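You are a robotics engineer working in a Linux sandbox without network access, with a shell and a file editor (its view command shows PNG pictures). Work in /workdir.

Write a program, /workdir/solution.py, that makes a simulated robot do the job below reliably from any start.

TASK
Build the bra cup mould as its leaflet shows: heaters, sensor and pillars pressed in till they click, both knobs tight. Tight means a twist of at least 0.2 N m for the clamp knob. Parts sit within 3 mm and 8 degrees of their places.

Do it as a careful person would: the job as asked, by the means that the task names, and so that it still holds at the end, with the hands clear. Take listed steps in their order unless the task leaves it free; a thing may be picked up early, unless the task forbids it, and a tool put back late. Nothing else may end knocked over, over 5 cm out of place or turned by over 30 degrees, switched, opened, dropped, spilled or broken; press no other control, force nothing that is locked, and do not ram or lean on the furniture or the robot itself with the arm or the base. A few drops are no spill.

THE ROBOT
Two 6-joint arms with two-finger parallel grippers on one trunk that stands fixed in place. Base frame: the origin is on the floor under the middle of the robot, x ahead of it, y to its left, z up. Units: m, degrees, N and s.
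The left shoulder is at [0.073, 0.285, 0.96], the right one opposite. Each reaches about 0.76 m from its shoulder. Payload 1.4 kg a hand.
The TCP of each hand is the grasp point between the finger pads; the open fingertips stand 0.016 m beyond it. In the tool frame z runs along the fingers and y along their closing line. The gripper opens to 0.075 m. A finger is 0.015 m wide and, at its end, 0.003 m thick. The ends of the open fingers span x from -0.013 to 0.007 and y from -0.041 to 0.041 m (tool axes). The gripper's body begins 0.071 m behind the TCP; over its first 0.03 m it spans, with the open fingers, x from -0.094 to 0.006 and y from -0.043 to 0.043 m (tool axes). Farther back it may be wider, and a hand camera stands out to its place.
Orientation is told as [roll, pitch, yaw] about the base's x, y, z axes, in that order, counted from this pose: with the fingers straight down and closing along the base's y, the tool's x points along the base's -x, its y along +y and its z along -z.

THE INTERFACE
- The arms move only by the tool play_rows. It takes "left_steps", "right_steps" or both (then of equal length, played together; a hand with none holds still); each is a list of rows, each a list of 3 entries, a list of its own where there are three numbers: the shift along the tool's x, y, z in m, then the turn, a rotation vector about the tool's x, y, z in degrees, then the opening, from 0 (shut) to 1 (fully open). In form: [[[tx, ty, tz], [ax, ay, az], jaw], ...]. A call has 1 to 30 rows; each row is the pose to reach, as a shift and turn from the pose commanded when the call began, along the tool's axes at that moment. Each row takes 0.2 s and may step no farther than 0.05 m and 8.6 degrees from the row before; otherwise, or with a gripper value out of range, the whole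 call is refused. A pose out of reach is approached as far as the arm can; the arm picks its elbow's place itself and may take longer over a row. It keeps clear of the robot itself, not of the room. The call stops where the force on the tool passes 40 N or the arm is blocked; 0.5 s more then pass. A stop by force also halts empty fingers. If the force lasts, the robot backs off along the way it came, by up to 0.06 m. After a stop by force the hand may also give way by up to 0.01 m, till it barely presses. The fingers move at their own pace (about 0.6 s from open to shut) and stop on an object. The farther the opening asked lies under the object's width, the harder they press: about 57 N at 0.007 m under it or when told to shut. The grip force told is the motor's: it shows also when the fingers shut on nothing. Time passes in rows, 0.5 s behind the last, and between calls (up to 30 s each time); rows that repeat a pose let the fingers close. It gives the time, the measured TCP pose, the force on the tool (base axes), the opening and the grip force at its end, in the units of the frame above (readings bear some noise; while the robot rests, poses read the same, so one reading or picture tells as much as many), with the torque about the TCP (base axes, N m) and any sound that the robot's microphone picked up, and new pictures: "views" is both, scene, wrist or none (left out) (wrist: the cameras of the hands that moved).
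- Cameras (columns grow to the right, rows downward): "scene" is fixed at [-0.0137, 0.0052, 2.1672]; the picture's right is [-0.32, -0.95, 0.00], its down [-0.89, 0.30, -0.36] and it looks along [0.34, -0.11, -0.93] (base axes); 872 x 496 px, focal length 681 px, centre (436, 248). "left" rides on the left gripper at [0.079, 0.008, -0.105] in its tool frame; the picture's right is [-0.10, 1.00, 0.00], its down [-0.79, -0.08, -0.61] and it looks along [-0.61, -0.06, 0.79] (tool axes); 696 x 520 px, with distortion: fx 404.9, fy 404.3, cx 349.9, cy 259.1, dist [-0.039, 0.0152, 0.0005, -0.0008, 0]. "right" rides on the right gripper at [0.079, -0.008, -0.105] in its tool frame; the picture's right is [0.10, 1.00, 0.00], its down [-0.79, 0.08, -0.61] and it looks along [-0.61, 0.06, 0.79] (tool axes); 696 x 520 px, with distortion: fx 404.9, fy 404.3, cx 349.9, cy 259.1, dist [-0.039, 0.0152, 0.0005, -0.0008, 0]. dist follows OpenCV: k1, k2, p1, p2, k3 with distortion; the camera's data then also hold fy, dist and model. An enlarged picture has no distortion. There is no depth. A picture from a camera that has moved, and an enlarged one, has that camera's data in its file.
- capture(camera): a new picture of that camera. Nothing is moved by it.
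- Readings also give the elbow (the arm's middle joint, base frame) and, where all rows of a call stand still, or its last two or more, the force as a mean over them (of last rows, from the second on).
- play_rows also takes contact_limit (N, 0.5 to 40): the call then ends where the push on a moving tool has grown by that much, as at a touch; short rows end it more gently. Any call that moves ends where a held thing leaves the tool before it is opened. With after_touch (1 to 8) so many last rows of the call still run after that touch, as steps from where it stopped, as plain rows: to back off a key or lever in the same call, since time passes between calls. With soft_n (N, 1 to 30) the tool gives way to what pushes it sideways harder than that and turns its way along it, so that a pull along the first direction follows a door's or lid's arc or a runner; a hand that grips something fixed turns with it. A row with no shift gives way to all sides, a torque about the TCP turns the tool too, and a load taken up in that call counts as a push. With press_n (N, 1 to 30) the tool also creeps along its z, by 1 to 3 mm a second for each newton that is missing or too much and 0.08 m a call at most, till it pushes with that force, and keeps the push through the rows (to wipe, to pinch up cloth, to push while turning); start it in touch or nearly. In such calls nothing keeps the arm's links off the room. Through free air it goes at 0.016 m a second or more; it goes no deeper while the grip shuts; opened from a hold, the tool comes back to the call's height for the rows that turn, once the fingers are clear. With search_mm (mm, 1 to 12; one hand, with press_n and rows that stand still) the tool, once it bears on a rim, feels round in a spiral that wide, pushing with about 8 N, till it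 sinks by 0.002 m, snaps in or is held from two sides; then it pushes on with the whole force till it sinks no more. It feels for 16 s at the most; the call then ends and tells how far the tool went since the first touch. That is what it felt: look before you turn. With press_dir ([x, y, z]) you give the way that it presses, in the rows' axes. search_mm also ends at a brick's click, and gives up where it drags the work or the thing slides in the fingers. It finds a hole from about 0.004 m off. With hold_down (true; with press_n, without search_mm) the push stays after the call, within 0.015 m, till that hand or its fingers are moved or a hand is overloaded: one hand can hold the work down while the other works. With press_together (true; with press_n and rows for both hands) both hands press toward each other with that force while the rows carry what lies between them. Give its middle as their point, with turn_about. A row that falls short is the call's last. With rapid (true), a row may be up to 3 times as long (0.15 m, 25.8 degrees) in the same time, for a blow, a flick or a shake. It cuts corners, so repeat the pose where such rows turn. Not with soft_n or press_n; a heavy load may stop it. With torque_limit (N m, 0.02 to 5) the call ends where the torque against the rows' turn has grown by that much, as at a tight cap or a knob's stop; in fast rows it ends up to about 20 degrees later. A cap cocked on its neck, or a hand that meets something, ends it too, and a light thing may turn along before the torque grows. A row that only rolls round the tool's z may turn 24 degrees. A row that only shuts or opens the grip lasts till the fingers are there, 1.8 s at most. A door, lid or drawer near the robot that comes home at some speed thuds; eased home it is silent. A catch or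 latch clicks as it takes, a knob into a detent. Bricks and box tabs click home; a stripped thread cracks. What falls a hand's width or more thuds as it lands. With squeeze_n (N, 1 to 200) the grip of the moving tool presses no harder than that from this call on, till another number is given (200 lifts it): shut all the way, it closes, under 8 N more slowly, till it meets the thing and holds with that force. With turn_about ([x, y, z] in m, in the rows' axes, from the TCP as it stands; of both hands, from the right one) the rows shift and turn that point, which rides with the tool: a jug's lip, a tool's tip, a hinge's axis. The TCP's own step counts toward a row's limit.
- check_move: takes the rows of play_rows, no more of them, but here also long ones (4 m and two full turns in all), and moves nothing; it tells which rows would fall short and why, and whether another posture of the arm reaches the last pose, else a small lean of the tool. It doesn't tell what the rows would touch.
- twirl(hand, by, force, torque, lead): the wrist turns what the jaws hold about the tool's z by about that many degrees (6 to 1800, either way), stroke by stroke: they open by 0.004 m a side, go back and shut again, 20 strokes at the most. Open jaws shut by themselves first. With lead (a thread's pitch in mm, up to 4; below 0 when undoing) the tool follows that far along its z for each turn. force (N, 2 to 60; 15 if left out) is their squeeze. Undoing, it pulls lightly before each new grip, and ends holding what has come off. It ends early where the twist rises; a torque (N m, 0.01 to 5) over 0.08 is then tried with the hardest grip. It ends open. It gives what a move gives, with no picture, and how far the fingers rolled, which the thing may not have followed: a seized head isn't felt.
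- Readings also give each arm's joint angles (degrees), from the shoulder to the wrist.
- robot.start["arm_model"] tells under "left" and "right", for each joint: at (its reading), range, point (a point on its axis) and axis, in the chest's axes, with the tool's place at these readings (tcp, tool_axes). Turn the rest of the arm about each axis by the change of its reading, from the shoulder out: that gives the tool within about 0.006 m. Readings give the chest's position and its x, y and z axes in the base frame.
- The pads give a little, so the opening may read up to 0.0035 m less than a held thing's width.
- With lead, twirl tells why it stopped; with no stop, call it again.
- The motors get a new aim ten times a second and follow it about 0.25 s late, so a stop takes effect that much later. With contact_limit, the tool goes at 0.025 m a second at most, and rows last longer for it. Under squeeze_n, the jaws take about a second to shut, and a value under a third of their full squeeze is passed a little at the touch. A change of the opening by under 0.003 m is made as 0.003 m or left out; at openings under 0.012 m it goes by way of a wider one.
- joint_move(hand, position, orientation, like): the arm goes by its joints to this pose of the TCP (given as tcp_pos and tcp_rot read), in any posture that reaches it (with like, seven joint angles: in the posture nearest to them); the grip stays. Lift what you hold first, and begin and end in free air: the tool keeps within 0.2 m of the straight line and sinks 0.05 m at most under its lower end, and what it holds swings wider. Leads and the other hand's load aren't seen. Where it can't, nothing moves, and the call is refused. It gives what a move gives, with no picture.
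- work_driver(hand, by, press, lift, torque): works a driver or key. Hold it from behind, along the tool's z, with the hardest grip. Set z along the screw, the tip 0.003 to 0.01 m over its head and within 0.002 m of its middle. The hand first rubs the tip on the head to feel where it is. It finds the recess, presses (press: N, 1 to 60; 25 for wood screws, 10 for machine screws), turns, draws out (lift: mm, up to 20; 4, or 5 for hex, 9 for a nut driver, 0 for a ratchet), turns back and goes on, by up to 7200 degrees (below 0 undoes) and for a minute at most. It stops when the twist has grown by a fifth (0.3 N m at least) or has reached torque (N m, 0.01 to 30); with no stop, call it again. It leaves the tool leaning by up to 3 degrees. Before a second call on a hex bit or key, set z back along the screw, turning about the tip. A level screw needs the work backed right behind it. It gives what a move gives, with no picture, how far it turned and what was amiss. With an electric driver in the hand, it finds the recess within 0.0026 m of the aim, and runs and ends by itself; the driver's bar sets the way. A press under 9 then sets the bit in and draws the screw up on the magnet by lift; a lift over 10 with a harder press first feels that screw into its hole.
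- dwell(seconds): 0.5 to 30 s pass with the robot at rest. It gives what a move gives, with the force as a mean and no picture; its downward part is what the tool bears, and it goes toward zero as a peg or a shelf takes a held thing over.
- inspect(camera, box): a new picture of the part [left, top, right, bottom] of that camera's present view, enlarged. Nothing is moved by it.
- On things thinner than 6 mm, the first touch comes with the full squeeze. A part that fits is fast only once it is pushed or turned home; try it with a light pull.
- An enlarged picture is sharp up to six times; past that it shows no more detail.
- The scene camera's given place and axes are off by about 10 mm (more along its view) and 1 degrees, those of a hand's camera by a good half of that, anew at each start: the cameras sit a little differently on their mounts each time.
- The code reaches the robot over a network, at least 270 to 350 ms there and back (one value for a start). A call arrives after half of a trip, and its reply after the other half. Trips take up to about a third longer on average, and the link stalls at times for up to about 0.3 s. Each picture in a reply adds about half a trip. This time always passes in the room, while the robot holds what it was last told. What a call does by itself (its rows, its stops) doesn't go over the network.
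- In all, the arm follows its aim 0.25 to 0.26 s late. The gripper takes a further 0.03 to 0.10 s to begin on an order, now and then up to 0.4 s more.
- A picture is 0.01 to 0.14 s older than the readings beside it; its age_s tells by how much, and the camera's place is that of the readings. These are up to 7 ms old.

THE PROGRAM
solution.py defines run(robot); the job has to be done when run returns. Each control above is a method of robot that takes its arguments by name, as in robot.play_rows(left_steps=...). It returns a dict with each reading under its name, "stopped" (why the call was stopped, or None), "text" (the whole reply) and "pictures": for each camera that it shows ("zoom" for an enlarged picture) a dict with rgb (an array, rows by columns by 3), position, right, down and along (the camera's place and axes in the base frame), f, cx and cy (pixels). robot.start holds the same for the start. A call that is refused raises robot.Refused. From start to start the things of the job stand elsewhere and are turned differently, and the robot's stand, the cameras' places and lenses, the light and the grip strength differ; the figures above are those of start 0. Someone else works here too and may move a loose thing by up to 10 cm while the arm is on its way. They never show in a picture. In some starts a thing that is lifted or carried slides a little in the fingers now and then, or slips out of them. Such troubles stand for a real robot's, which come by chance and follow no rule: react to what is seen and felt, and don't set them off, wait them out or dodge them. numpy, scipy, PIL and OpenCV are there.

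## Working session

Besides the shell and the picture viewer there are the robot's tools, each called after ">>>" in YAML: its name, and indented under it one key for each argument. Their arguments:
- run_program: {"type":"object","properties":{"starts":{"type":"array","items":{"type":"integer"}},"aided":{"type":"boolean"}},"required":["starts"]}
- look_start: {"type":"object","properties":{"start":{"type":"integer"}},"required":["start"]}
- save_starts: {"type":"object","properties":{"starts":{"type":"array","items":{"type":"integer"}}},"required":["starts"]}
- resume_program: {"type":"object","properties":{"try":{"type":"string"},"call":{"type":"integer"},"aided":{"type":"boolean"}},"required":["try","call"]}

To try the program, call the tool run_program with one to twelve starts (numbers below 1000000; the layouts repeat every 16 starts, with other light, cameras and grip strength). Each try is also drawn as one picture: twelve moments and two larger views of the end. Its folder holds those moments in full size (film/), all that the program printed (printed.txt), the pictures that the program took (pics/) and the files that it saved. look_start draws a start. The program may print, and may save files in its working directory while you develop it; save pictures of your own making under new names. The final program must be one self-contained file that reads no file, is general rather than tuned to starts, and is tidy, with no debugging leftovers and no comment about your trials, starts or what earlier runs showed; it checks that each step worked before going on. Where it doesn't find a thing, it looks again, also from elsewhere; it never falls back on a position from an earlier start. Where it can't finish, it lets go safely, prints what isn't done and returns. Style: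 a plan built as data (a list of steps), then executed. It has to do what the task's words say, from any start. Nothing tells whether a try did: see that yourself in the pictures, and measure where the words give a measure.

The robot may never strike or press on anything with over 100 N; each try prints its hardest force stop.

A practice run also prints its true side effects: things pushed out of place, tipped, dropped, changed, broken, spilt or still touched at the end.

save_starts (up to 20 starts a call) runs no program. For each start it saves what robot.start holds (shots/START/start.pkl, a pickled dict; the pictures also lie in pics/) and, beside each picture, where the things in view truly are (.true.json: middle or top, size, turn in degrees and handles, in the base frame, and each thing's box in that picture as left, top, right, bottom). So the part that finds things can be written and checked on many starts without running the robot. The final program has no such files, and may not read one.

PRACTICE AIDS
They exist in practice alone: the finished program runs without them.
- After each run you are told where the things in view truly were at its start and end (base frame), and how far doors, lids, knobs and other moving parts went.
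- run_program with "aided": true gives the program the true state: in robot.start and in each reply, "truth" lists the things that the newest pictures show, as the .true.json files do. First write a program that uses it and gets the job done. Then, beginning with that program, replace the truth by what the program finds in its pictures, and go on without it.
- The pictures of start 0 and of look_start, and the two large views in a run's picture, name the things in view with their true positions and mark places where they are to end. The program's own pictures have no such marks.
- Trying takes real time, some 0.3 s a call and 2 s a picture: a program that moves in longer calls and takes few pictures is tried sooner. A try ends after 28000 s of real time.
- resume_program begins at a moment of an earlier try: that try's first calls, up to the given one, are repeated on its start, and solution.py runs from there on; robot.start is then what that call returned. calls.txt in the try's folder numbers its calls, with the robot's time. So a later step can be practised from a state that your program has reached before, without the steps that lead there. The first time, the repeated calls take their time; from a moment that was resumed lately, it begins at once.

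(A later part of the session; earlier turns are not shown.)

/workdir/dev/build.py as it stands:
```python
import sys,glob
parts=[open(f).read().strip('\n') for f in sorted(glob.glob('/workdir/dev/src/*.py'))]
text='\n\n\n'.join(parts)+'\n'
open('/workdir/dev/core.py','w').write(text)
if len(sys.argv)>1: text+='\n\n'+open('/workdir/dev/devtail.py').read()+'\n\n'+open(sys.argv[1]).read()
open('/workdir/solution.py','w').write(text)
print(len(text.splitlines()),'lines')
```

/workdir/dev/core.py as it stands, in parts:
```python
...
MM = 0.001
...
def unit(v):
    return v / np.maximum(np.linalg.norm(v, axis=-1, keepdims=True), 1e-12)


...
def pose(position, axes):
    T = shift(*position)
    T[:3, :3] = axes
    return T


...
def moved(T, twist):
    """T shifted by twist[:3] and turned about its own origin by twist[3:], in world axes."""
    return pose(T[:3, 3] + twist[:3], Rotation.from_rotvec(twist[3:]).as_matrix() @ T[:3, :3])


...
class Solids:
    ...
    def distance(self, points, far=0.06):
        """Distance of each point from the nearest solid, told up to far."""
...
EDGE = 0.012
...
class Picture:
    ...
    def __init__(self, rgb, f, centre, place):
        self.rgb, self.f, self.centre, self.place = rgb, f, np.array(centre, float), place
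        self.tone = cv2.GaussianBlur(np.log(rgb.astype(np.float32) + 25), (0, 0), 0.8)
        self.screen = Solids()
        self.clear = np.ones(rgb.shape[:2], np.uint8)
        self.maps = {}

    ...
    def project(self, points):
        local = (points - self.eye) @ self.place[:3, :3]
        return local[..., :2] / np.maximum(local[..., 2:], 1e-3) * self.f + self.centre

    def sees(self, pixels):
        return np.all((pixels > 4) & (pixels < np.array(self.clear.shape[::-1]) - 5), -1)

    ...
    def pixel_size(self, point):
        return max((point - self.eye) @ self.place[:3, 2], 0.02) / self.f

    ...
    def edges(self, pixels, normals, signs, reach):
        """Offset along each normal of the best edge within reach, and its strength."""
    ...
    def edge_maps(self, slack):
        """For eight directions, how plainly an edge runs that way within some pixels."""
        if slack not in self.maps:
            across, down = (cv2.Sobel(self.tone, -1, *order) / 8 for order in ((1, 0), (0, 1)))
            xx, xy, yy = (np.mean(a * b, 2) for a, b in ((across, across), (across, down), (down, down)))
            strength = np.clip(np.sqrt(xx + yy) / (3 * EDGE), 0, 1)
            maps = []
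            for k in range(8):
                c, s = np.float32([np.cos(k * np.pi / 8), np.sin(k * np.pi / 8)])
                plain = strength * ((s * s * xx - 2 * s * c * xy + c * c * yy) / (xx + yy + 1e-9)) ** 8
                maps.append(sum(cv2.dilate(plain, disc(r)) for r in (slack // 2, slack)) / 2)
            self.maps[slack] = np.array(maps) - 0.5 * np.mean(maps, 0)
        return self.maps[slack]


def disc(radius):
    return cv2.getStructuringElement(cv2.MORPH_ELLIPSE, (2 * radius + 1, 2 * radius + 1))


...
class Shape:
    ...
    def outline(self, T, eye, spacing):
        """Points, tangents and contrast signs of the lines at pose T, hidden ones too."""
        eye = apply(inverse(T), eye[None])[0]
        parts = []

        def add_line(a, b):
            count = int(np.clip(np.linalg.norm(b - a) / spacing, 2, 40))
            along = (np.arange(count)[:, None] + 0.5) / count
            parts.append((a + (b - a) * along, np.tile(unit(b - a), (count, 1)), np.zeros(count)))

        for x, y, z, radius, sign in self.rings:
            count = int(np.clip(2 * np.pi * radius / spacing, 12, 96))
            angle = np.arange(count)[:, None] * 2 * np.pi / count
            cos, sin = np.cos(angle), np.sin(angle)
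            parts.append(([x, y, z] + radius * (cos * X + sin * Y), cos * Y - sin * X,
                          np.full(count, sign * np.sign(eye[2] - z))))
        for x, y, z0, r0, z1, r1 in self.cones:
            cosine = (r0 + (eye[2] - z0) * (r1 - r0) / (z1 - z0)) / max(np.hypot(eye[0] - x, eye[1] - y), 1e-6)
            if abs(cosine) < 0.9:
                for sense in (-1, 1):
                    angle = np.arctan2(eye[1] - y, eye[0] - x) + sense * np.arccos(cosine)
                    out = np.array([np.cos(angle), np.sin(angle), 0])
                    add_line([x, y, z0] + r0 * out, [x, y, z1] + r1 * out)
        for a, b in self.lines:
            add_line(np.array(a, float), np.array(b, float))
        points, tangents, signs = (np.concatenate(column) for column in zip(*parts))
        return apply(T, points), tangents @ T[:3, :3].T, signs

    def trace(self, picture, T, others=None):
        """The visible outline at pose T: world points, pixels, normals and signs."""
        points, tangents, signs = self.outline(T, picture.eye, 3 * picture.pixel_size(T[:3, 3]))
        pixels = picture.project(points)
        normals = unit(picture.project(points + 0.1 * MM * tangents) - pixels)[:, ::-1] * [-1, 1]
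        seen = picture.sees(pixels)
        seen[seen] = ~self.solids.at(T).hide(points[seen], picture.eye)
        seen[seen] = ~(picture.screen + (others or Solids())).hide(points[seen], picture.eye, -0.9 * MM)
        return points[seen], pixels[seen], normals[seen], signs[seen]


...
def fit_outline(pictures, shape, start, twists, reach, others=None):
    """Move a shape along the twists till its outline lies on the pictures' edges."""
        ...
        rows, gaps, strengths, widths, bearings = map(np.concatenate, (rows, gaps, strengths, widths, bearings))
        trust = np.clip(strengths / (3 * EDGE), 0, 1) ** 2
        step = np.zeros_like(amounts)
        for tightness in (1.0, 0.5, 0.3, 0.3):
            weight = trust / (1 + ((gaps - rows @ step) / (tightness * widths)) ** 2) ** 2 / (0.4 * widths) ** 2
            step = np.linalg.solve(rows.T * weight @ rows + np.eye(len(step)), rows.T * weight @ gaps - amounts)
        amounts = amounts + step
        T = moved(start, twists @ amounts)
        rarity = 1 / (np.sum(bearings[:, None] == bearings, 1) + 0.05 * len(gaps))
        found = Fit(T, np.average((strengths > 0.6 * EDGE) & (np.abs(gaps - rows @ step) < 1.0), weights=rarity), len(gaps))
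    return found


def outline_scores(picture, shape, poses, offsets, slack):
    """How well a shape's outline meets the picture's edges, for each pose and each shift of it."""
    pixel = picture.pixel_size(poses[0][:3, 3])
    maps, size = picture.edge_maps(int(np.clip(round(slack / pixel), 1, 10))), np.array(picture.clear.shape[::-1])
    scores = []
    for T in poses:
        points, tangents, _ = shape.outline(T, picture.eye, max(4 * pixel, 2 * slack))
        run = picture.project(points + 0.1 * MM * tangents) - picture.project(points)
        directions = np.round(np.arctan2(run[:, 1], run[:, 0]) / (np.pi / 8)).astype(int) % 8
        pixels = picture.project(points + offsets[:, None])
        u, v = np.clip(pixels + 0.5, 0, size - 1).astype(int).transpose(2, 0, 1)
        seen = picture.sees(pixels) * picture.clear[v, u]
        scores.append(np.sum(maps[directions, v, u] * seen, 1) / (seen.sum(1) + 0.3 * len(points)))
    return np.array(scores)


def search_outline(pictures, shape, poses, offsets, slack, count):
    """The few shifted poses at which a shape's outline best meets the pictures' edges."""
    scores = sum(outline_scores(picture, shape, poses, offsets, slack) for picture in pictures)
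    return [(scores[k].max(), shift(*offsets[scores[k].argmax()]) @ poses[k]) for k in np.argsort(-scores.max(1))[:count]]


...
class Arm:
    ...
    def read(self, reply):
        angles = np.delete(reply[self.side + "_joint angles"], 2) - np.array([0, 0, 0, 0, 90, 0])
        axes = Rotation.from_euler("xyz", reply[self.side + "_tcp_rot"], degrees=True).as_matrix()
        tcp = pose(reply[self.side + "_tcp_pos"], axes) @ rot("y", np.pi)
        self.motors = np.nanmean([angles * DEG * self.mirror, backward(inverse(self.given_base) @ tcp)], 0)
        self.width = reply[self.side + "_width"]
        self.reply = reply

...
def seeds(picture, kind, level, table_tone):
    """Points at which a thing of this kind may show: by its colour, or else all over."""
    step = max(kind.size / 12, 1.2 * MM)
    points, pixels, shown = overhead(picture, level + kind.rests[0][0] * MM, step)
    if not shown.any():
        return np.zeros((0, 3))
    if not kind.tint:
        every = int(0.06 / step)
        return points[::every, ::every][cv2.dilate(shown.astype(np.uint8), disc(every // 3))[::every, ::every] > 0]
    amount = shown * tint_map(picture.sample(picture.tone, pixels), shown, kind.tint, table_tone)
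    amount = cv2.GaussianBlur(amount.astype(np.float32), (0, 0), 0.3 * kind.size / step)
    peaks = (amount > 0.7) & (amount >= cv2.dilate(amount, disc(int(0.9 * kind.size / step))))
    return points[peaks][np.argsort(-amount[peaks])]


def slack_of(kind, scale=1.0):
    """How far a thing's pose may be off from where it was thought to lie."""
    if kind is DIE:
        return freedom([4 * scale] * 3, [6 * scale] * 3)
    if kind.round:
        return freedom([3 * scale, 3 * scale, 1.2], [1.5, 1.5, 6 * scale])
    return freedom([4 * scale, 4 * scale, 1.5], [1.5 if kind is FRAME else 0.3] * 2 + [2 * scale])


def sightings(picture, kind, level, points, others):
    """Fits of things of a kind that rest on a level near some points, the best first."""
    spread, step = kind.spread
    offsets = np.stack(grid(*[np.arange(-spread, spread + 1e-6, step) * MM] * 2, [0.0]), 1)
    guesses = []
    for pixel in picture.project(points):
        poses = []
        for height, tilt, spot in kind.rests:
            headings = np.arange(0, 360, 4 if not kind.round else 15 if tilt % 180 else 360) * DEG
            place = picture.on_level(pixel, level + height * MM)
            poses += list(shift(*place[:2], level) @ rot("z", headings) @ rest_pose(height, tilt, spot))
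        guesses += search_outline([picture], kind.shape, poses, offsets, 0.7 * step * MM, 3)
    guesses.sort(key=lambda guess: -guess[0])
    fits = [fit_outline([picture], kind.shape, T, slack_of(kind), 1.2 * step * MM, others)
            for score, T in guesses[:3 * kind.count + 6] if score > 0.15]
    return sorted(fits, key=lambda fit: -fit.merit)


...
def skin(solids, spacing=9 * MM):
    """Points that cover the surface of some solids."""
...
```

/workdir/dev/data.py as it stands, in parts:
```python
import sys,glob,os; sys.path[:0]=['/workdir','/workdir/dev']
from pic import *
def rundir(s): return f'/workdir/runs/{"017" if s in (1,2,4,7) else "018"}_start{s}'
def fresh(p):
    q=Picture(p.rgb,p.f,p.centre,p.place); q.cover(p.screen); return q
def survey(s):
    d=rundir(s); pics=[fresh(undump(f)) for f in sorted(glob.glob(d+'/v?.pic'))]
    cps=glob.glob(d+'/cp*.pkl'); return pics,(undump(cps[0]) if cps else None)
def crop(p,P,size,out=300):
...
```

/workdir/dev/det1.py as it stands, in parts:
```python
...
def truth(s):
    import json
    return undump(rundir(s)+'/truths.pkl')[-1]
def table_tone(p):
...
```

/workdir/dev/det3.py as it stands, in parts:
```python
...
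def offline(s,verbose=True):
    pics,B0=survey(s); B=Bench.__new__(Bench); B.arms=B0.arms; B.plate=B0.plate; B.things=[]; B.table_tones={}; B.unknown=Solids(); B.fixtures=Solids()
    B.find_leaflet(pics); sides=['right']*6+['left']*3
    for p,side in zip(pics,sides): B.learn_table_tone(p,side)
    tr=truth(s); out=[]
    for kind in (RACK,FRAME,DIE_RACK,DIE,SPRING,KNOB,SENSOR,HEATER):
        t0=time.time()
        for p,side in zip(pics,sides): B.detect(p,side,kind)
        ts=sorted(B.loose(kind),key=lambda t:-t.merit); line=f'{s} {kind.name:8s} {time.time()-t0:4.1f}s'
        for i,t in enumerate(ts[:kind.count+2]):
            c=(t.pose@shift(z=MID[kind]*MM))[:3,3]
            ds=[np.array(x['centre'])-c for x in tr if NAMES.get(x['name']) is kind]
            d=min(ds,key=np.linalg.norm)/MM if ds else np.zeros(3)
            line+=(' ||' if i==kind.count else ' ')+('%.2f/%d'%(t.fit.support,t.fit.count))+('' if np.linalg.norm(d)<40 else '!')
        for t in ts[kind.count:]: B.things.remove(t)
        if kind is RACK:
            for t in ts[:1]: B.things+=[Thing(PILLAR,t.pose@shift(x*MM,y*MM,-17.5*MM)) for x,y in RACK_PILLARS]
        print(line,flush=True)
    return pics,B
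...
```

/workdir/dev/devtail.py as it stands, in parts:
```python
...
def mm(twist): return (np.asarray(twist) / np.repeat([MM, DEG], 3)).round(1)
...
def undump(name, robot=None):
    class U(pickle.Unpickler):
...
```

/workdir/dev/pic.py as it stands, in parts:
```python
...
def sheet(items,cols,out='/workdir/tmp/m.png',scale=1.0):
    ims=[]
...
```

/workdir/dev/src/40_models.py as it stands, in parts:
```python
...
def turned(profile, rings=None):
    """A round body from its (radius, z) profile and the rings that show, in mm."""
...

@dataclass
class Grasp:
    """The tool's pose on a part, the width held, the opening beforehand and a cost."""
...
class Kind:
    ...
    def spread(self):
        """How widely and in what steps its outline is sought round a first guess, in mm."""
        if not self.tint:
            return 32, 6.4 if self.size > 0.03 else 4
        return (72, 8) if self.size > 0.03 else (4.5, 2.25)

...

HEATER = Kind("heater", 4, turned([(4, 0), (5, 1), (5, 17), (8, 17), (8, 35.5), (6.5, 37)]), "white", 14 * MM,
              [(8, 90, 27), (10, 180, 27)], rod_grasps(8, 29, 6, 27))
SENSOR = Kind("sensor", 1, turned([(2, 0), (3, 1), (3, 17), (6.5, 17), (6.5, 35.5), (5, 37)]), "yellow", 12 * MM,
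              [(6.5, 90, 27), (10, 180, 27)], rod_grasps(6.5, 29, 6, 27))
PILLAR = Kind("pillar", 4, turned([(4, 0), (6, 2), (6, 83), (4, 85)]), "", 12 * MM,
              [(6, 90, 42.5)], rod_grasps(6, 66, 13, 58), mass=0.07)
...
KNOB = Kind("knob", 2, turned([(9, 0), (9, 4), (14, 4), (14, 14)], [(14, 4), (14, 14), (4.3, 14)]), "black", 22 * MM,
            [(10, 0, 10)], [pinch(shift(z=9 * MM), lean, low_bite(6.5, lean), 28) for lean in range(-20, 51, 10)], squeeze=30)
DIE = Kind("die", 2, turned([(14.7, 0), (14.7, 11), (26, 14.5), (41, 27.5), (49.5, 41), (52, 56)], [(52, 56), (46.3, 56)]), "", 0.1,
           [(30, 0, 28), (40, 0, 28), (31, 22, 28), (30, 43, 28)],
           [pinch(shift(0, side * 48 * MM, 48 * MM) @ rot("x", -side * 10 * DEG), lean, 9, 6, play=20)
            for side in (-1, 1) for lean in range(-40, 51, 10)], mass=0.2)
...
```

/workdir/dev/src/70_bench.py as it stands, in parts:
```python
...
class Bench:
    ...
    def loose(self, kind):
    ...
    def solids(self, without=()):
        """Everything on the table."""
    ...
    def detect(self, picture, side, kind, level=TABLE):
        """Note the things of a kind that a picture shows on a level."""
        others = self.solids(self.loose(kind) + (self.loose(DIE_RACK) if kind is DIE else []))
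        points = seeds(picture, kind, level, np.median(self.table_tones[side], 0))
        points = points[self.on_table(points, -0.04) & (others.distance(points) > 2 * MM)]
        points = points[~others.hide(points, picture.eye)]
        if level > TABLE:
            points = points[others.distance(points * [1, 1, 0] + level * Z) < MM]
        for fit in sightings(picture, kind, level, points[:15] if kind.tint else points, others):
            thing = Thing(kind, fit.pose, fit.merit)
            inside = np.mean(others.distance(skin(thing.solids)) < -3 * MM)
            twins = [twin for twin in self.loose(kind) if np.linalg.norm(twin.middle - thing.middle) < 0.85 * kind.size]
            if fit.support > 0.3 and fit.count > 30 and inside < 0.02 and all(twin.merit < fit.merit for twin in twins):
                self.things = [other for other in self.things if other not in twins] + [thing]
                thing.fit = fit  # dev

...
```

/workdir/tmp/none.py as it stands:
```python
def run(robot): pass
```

```bash
cd /workdir; cat > dev/ov.py <<'EOF'
import sys; sys.path[:0]=['/workdir/dev']
from data import *
def ocrop(p,shape,T,P,size,out=240,others=None):
    u=p.project(np.array(P)); h=size/p.pixel_size(np.array(P))/2; k=out/2/h
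    im=crop(p,P,size,out); pts,px,n,sg=shape.trace(p,T,others)
    if len(px)<2: return im
    gap,st=p.edges(px,n,sg,2.0)
    for v,g,s in zip(px,gap,st): cv2.circle(im,tuple(int(x) for x in ((v-u)*k+out/2)*8),9,(0,255,0) if abs(g)<1 and s>0.6*EDGE else (255,0,0),-1,cv2.LINE_AA,3)
    return im
def best(pics,t):
    fits=[fit_outline([p],t.kind.shape,t.pose,slack_of(t.kind),3*MM) for p in pics]
    k=int(np.argmax([f.merit for f in fits])); return pics[k],fits[k]
EOF
cat > tmp/a.py <<'EOF'
import sys; sys.path[:0]=['/workdir/dev']
from ov import *
ims=[]
for s in (0,2,6,10,13,15):
    pics,_=survey(s); B=undump(f'/workdir/tmp/B{s}.pkl')
    for t in B.loose(HEATER)[:3]+B.loose(SENSOR)+B.loose(KNOB)[:1]+B.loose(PILLAR)[1:2]:
        p,f=best(pics,t); ims.append((f'{s} {f.support:.2f}',ocrop(p,t.kind.shape,f.pose,t.middle if t.kind is not PILLAR else t.middle+0.02*Z,0.06 if t.kind is not PILLAR else 0.09,270)))
sheet(ims,6)
EOF
python3 tmp/a.py
```

```text
(no output)
```

View /workdir/tmp/m.png

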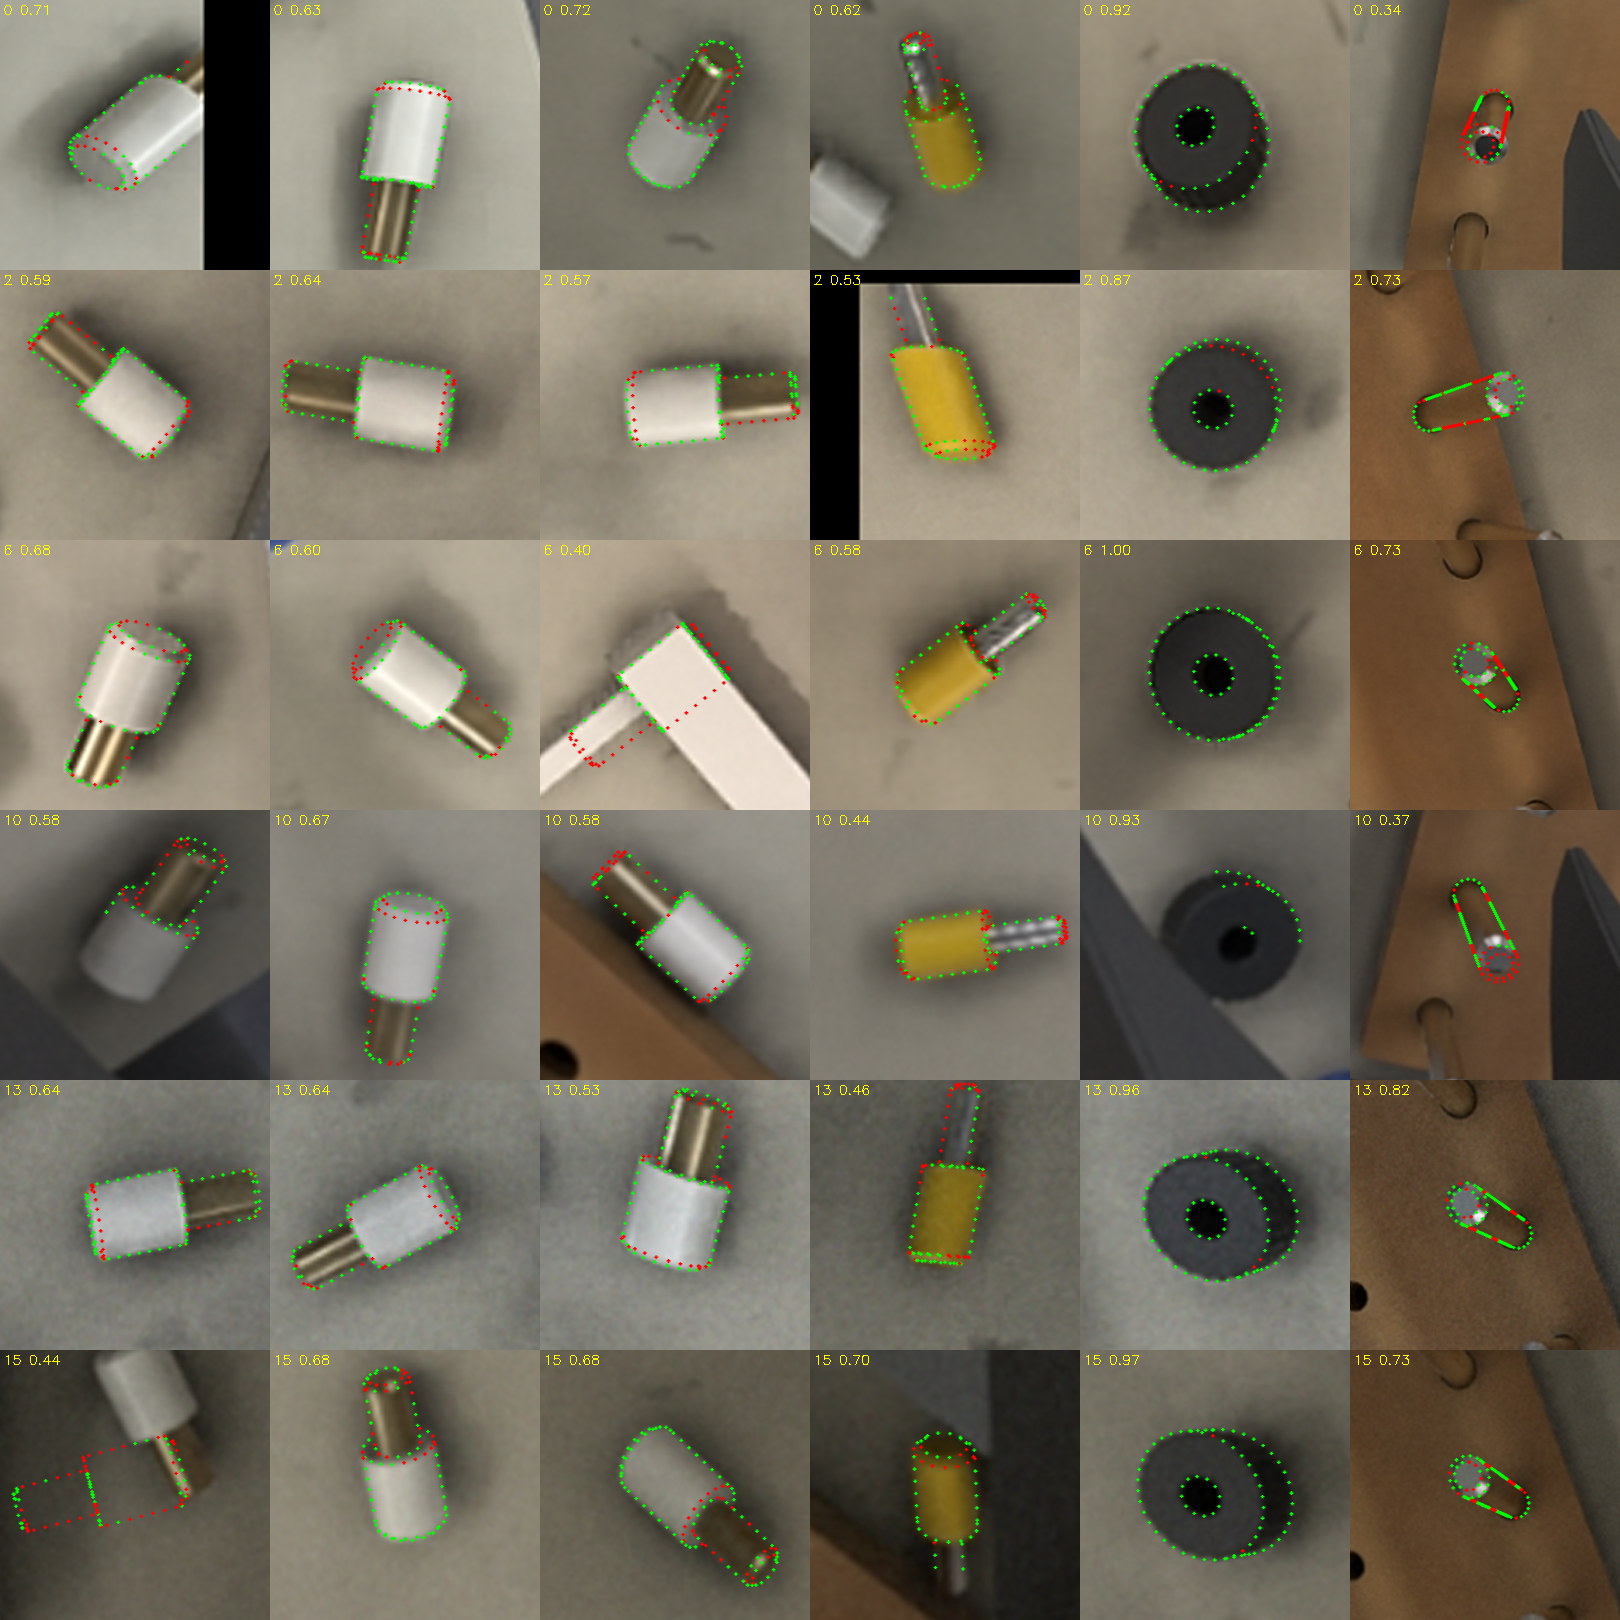

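```bash
cd /workdir; cat > dev/ed.py <<'EOF'
import glob
def path(k): return glob.glob(f'/workdir/dev/src/{k}*.py')[0]
def sub(k,a,b):
    f=path(k) if k[0].isdigit() else k; s=open(f).read(); assert s.count(a)>=1,(f,a); open(f,'w').write(s.replace(a,b))
def cut(k,a,b,new):
    """replace from the start of a up to (not including) b; b=None is the end"""
    f=path(k) if k[0].isdigit() else k; s=open(f).read(); i=s.index(a); j=s.index(b,i+1) if b else len(s); open(f,'w').write(s[:i]+new+s[j:])
EOF
cat > tmp/p.py <<'EOF'
import sys; sys.path[:0]=['/workdir/dev']
from ed import *
sub('20','''        normals = unit(picture.project(points + 0.1 * MM * tangents) - pixels)[:, ::-1] * [-1, 1]
        seen = picture.sees(pixels)
''','''        run = picture.project(points + 0.1 * MM * tangents) - pixels
        normals = unit(run)[:, ::-1] * [-1, 1]
        seen = picture.sees(pixels) & (np.hypot(*run.T) * picture.pixel_size(T[:3, 3]) > 0.05 * MM)
''')
sub('20',"+ 0.05 * len(gaps))","+ 0.15 * len(gaps))")
sub('40',"turned([(4, 0), (5, 1), (5, 17), (8, 17), (8, 35.5), (6.5, 37)])","headed(5, 8)")
sub('40',"turned([(2, 0), (3, 1), (3, 17), (6.5, 17), (6.5, 35.5), (5, 37)])","headed(3, 6.5)")
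sub('40','''@dataclass
class Grasp''','''def headed(pin, head):
    """A pin with a head, from their radii in mm."""
    return turned([(pin - 0.7, 0), (pin, 1), (pin, 17), (head, 17), (head, 35.5), (head - 0.8, 37)],
                  [(pin - 0.7, 0.1), (pin, 17), (head, 17), (head - 0.8, 36.8)])


@dataclass
class Grasp''')
sub('40','''(46.3, 56)]), "", 0.1,''','''(46.3, 56)]), "steel", 0.07,''')
sub('40','''        if not self.tint:
            return 32, 6.4 if self.size > 0.03 else 4
        return (72, 8) if self.size > 0.03 else (4.5, 2.25)''','''        return (32, 4) if not self.tint else (4.5, 2.25) if self.size < 0.03 else (20, 4) if self.round else (72, 8)''')
sub('45','''                    "wood":''','''                    "steel": np.minimum(blue - red, 0.1) / 0.06,
                    "wood":''')
sub('45','''    peaks = (amount > 0.7) & (amount >= cv2.dilate(amount, disc(int(0.9 * kind.size / step))))
''','''    if kind is DIE:
        return points[::6, ::6][amount[::6, ::6] > 0.6]
    peaks = (amount > 0.7) & (amount >= cv2.dilate(amount, disc(int(0.9 * kind.size / step))))
''')
sub('45','''def sightings(''','''def refit(pictures, kind, start, others, scale=1.0, tries=4):
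    """The best of a few fits of a thing that lies near a pose."""
    twists, chance = slack_of(kind, scale), np.random.default_rng(0)
    best = fit_outline(pictures, kind.shape, start, twists, 5 * MM * scale, others)
    for _ in range(tries - 1):
        nudged = moved(best.pose, twists @ chance.normal(size=6) * [1, 1, kind is DIE, kind is DIE, kind is DIE, 1])
        best = max(best, fit_outline(pictures, kind.shape, nudged, twists, 3 * MM, others), key=lambda fit: fit.support)
    return best


def sightings(''')
sub('70','''points[:15] if kind.tint else points''','''points[:15] if kind.tint and kind is not DIE else points''')
sub('70','''            inside = np.mean(others.distance(skin(thing.solids)) < -3 * MM)
            twins = [twin for twin in self.loose(kind) if np.linalg.norm(twin.middle - thing.middle) < 0.85 * kind.size]
''','''            hull = np.r_[skin(thing.solids), [thing.middle]]
            inside = np.mean(others.distance(hull) < -3 * MM)
            twins = [twin for twin in self.loose(kind) if twin.solids.distance(hull).min() < -0.1 * kind.size]
''')
s=open('/workdir/dev/det3.py').read().replace("return undump","").replace("tr=truth(s); out=[]","tr=[x for T in undump(rundir(s)+'/truths.pkl') for x in T]")
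open('/workdir/dev/det3.py','w').write(s)
EOF
python3 tmp/p.py; python3 dev/build.py tmp/none.py
cat > dev/det3.sh <<'EOF'
cd /workdir; python3 dev/det3.py 0 1 2 3 4 6 7 > tmp/d1.txt 2>&1 & 
cd /workdir; python3 dev/det3.py 8 9 10 11 12 13 14 15 > tmp/d2.txt 2>&1; wait; cat tmp/d1.txt tmp/d2.txt | grep -E "$1|Error|line" | sort -k2,2 -s | cut -c1-110
EOF
bash dev/det3.sh "die  |heater|sensor|spring"
```

```text
1146 lines
0 die      20.8s 0.70/192 0.55/182! ||0.42/154! 0.40/154!
1 die      18.1s 0.85/192 0.93/81 ||0.93/80 0.52/58!
2 die      15.8s 0.95/131 0.95/131 ||0.89/181 0.88/180
3 die      16.1s 0.97/191 0.97/192 ||0.96/191 0.95/108
4 die      15.1s 1.00/192 1.00/192 ||0.85/139 0.85/139
6 die      15.1s 0.97/108 0.81/130 ||0.68/93 0.53/101!
7 die      16.3s 0.99/192 0.88/175 ||0.76/106 0.41/112
8 die      16.3s 1.00/206 1.00/206 ||1.00/206 1.00/206
9 die      15.9s 0.95/114 0.94/116 ||0.68/220 0.32/203!
10 die      21.2s 0.95/192 0.92/192 ||0.92/135 0.91/136
11 die      15.4s 0.96/124 0.96/124 ||0.96/124 0.95/126
12 die      13.2s 0.90/189 0.90/113 ||0.89/116 0.59/190
13 die      11.8s 0.91/134 0.91/133 ||0.82/190 0.77/189
14 die      16.8s 0.93/204 0.92/204 ||0.91/204 0.80/168
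15 die      13.2s 0.88/216 0.88/216 ||0.76/171 0.75/172
0 heater    3.6s 0.89/61 0.91/43 0.69/68 0.67/59 ||0.50/43! 0.46/37!
1 heater    3.5s 0.95/59 0.87/68 0.83/64 0.64/67 ||0.48/63! 0.42/67!
2 heater    3.1s 0.94/60 0.90/58 0.84/61 0.82/54 ||0.47/65! 0.41/58!
3 heater    3.3s 0.88/49 0.86/53 0.73/38 0.48/52! ||0.44/57! 0.47/31
4 heater    2.9s 0.96/52 0.93/54 0.87/57 0.75/57 ||0.35/57! 0.36/41!
6 heater    3.1s 0.97/63 0.88/54 0.77/61 0.65/51! ||0.51/58! 0.48/49!
7 heater    3.3s 0.97/63 0.89/65 0.84/55 0.79/52 ||0.56/32! 0.52/48!
8 heater    3.7s 0.84/69 0.78/51 0.62/63 0.45/48! ||0.43/44! 0.42/49!
9 heater    3.5s 0.92/53 0.78/56 0.72/56 0.70/54 ||0.39/54! 0.37/49!
10 heater    3.3s 0.80/49 0.76/67 0.76/54 0.68/61 ||0.60/38! 0.48/43!
11 heater    3.7s 0.92/55 0.88/61 0.77/78 0.56/57 ||0.44/57! 0.43/66!
12 heater    3.1s 0.94/69 0.88/60 0.83/64 0.63/52! ||0.60/66 0.52/58!
13 heater    3.3s 0.89/56 0.89/54 0.84/55 0.82/49 ||0.49/61! 0.51/34!
14 heater    3.3s 0.88/56 0.87/57 0.85/57 0.82/72 ||0.58/41! 0.37/53!
15 heater    3.5s 0.71/52 0.69/53 0.61/68 0.55/61 ||0.50/59! 0.49/46!
0 sensor    0.5s 0.71/59
1 sensor    0.5s 0.72/58
2 sensor    0.4s 0.56/53
3 sensor    0.4s 0.88/63
4 sensor    0.4s 0.95/45
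6 sensor    0.4s 0.71/51
7 sensor    0.4s 0.59/50
8 sensor    0.5s 0.86/55
9 sensor    0.5s 0.82/73
10 sensor    0.4s 0.68/52
11 sensor    0.5s 0.85/52
12 sensor    0.5s 0.69/48
13 sensor    0.4s 0.72/52
14 sensor    0.4s 0.78/52
15 sensor    0.4s 0.88/35
0 spring    1.0s 0.96/50 0.93/57 0.85/84 0.64/72
1 spring    0.7s 0.96/55 0.94/62 0.91/57 0.85/53
2 spring    0.6s 0.92/62 0.88/60 0.85/61 0.79/64
3 spring    0.9s 0.88/57 0.81/59 0.69/91 0.67/79
4 spring    0.6s 1.00/53 0.89/80 0.92/58
6 spring    0.6s 0.93/56 0.90/62 0.90/59 0.87/36
7 spring    0.7s 0.98/55 0.85/60 0.78/100 0.82/62
8 spring    1.0s 0.93/54 0.88/52 0.83/60 0.79/74
9 spring    0.8s 0.98/54 0.90/78 0.84/61
10 spring    0.8s 0.93/58 0.91/57 0.86/81 0.86/60
11 spring    0.6s 0.93/45 0.76/60 0.71/90
12 spring    0.7s 0.93/59 0.83/71 0.83/57 0.68/33
13 spring    0.7s 0.95/60 1.00/35 0.88/56 0.85/59
14 spring    0.6s 0.97/55 0.95/56 0.87/84
15 spring    0.7s 0.95/47 0.88/58 0.86/58 0.80/60
```

```bash
cd /workdir; cat > tmp/p.py <<'EOF'
import sys; sys.path[:0]=['/workdir/dev']
from ed import *
sub('70','''if twin.solids.distance(hull).min() < -0.1 * kind.size]''','''if twin.solids.distance(hull).min() < -1.5 * MM]''')
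sub('70','fit.count > 30','fit.count > 20')
sub('45','points[::6, ::6][amount[::6, ::6] > 0.6]','points[::7, ::7][amount[::7, ::7] > 0.6]')
sub('40','(20, 4) if self.round','(20, 5) if self.round')
EOF
python3 tmp/p.py; python3 dev/build.py tmp/none.py; python3 -m cProfile -s cumtime dev/det3.py 0 | head -50 | cut -c1-150
```

```text
1146 lines
0 rack      3.8s 0.98/171 ||0.31/116
0 frame     1.6s 0.88/257 ||0.88/257 0.87/257
0 die rack  1.6s 0.75/189 ||0.75/189 0.74/189
0 die      12.6s 0.87/102 0.69/192 ||0.44/169! 0.43/166!
0 spring    1.0s 0.96/50 0.93/57 0.85/84 0.64/72
0 knob      0.6s 0.94/62 0.86/72
0 sensor    0.5s 0.71/59
0 heater    4.3s 0.89/61 0.91/43 0.69/68 0.67/59 ||0.46/37! 0.42/40!
         7283272 function calls (7266690 primitive calls) in 27.731 seconds

   Ordered by: cumulative time

   ncalls  tottime  percall  cumtime  percall filename:lineno(function)
    518/1    0.007    0.000   27.733   27.733 {built-in method builtins.exec}
        1    0.000    0.000   27.733   27.733 det3.py:1(<module>)
        1    0.003    0.003   27.020   27.020 det3.py:4(offline)
       72    0.011    0.000   26.007    0.361 solution.py:1060(detect)
       72    0.022    0.000   23.714    0.329 solution.py:897(sightings)
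2328/2000    0.052    0.000   19.847    0.010 {built-in method builtins.sum}
      334    0.010    0.000   19.674    0.059 solution.py:391(search_outline)
      676    0.003    0.000   19.624    0.029 solution.py:393(<genexpr>)
      342    3.838    0.011   19.621    0.057 solution.py:375(outline_scores)
    14496    1.765    0.000    5.833    0.000 solution.py:284(outline)
   158488    5.461    0.000    5.461    0.000 {method 'reduce' of 'numpy.ufunc' objects}
      314    0.274    0.001    4.784    0.015 solution.py:343(fit_outline)
    42184    3.680    0.000    3.697    0.000 solution.py:193(project)
    14577    0.941    0.000    3.493    0.000 solution.py:197(sees)
     1610    0.095    0.000    3.379    0.002 solution.py:312(trace)
    70580    0.823    0.000    2.870    0.000 solution.py:289(add_line)
    19448    0.040    0.000    2.547    0.000 fromnumeric.py:89(_wrapreduction_any_all)
    14577    0.017    0.000    2.537    0.000 fromnumeric.py:2589(all)
      342    0.426    0.001    2.491    0.007 solution.py:245(edge_maps)
     3301    0.826    0.000    2.351    0.001 solution.py:133(hide)
       71    0.003    0.000    1.804    0.025 __init__.py:1(<module>)
   127311    0.142    0.000    1.696    0.000 fromnumeric.py:2241(clip)
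   208462    0.146    0.000    1.682    0.000 fromnumeric.py:51(_wrapfunc)
     5333    0.093    0.000    1.339    0.000 _methods.py:117(_mean)
     3737    0.011    0.000    1.293    0.000 fromnumeric.py:3735(mean)
   127311    1.243    0.000    1.247    0.000 _methods.py:98(_clip)
       72    0.020    0.000    1.207    0.017 solution.py:861(seeds)
    45006    0.025    0.000    1.094    0.000 {method 'clip' of 'numpy.ndarray' objects}
   147523    0.487    0.000    0.992    0.000 _linalg.py:2623(norm)
        1    0.000    0.000    0.883    0.883 solution.py:1083(find_leaflet)
      719    0.864    0.001    0.864    0.001 {dilate}
      164    0.027    0.000    0.863    0.005 solution.py:249(<genexpr>)
       81    0.050    0.001    0.737    0.009 solution.py:832(overhead)
    25944    0.039    0.000    0.730    0.000 fromnumeric.py:2338(sum)
      984    0.001    0.000    0.699    0.001 solution.py:255(<genexpr>)
    73909    0.229    0.000    0.688    0.000 solution.py:27(unit)
    631/2    0.004    0.000    0.686    0.343 <frozen importlib._bootstrap>:1349(_find_and_load)
```

```bash
cd /workdir; cat > tmp/p.py <<'EOF'
import sys; sys.path[:0]=['/workdir/dev']
from ed import *
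cut('20','def outline_scores','def search_outline','''def outline_scores(picture, shape, poses, offsets, slack):
    """How well a shape's outline meets the picture's edges, for each pose and each shift of it."""
    pixel = picture.pixel_size(poses[0][:3, 3])
    maps = picture.edge_maps(int(np.clip(round(slack / pixel), 1, 10)))
    (rows, columns), axes = picture.clear.shape, picture.place[:3, :3]
    shifts = np.float32(offsets @ axes).T[:, :, None]
    scores = []
    for T in poses:
        points, tangents, _ = shape.outline(T, picture.eye, max(4 * pixel, 2 * slack))
        run = picture.project(points + 0.1 * MM * tangents) - picture.project(points)
        directions = np.round(np.arctan2(run[:, 1], run[:, 0]) / (np.pi / 8)).astype(np.int32) % 8
        x, y, z = np.float32((points - picture.eye) @ axes).T[:, None] + shifts
        scale = float(picture.f) / np.maximum(z, 0.01)
        u = np.clip(x * scale + float(picture.centre[0] + 0.5), 0, columns - 1).astype(np.int32)
        v = np.clip(y * scale + float(picture.centre[1] + 0.5), 0, rows - 1).astype(np.int32)
        at = v * columns + u
        scores.append(maps.take(at + directions * rows * columns).sum(1) / (picture.clear.take(at).sum(1) + 0.3 * len(points)))
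    return np.array(scores)


''')
sub('20','self.clear = np.ones(rgb.shape[:2], np.uint8)','self.clear = np.pad(np.ones(np.subtract(rgb.shape[:2], 8), np.uint8), 4)')
sub('20','self.maps[slack] = np.array(maps) - 0.5 * np.mean(maps, 0)','self.maps[slack] = (np.array(maps) - 0.5 * np.mean(maps, 0)) * self.clear')
sub('20','''        return np.all((pixels > 4) & (pixels < np.array(self.clear.shape[::-1]) - 5), -1)''','''        u, v = pixels[..., 0], pixels[..., 1]
        return (u > 4) & (v > 4) & (u < self.clear.shape[1] - 5) & (v < self.clear.shape[0] - 5)''')
sub('20','count = int(np.clip(np.linalg.norm(b - a) / spacing, 2, 40))','count = min(max(int(np.linalg.norm(b - a) / spacing), 2), 40)')
sub('20','count = int(np.clip(2 * np.pi * radius / spacing, 12, 96))','count = min(max(int(2 * np.pi * radius / spacing), 12), 96)')
sub('70','''if twin.solids.distance(hull).min() < -1.5 * MM]''','''if twin.solids.distance(hull).min() < -1.5 * MM
                     or np.linalg.norm(twin.middle - thing.middle) < 0.7 * kind.size]''')
EOF
python3 tmp/p.py; python3 dev/build.py tmp/none.py; time bash dev/det3.sh "die  |spring|frame"
```

```text
1152 lines
0 die       6.7s 0.87/102 0.69/192 ||0.44/169! 0.43/166!
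1 die       6.1s 0.86/192 0.41/135! ||0.35/138!
2 die       5.3s 0.93/131 0.89/181 ||0.55/79! 0.50/135!
3 die       6.4s 0.97/192 0.97/191 ||0.37/140! 0.34/141!
4 die       6.1s 0.72/148 0.71/94 ||0.41/173! 0.35/108!
6 die       5.3s 0.94/108 0.79/130 ||0.45/107! 0.41/153!
7 die       6.0s 0.98/192 0.89/175 ||0.40/197! 0.34/96!
8 die       5.1s 1.00/206 0.44/91!
9 die       5.8s 0.95/114 0.69/220 ||0.33/199! 0.39/37!
10 die       7.0s 0.90/192 0.91/136 ||0.43/50! 0.36/85!
11 die       5.8s 1.00/122 0.91/110 ||0.51/93! 0.36/149!
12 die       5.9s 0.90/189 0.91/113 ||0.47/115! 0.38/141!
13 die       5.0s 0.92/131 0.82/190 ||0.34/71! 0.31/146!
14 die       6.3s 0.93/204 0.80/168 ||0.32/165! 0.33/143!
15 die       4.7s 0.93/172 0.88/216 ||0.57/91! 0.59/53!
0 frame     0.7s 0.88/257
1 frame     0.7s
2 frame     0.7s 0.82/333
3 frame     0.6s 0.31/235!
4 frame     0.7s 0.85/426
6 frame     0.5s 0.90/261
7 frame     0.6s 0.74/336
8 frame     0.8s 0.87/442
9 frame     0.7s 0.86/420
10 frame     0.7s 0.80/430
11 frame     1.0s 0.83/375
12 frame     0.6s 0.83/278
13 frame     0.6s 0.84/372
14 frame     0.6s 0.83/409
15 frame     0.4s 0.93/434
0 spring    0.8s 0.96/50 0.93/57 0.85/84 0.64/72
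1 spring    0.7s 0.96/55 0.94/62 0.91/57 0.85/53
2 spring    0.6s 0.92/62 0.88/60 0.85/61 0.79/64
3 spring    1.0s 0.88/57 0.81/59 0.69/91 0.67/79
4 spring    0.5s 1.00/53 0.89/80 0.92/58
6 spring    0.6s 0.93/56 0.90/62 0.90/59 0.87/36
7 spring    0.6s 0.98/55 0.85/60 0.78/100 0.82/62
8 spring    0.9s 0.93/54 0.88/52 0.83/60 0.79/74
9 spring    0.8s 0.98/54 0.90/78 0.84/61 0.88/28
10 spring    0.6s 0.93/58 0.91/57 0.86/60
11 spring    0.6s 0.93/45 0.96/26 0.76/60 0.71/90
12 spring    0.7s 0.93/59 0.83/71 0.83/57 0.68/33
13 spring    0.7s 0.95/60 1.00/35 0.88/56 0.85/59
14 spring    0.6s 0.97/55 0.95/56 0.87/84
15 spring    0.6s 0.95/47 0.88/58 0.86/58 0.80/60
real	1m56.819s
user	3m32.999s
sys	0m2.745s
```

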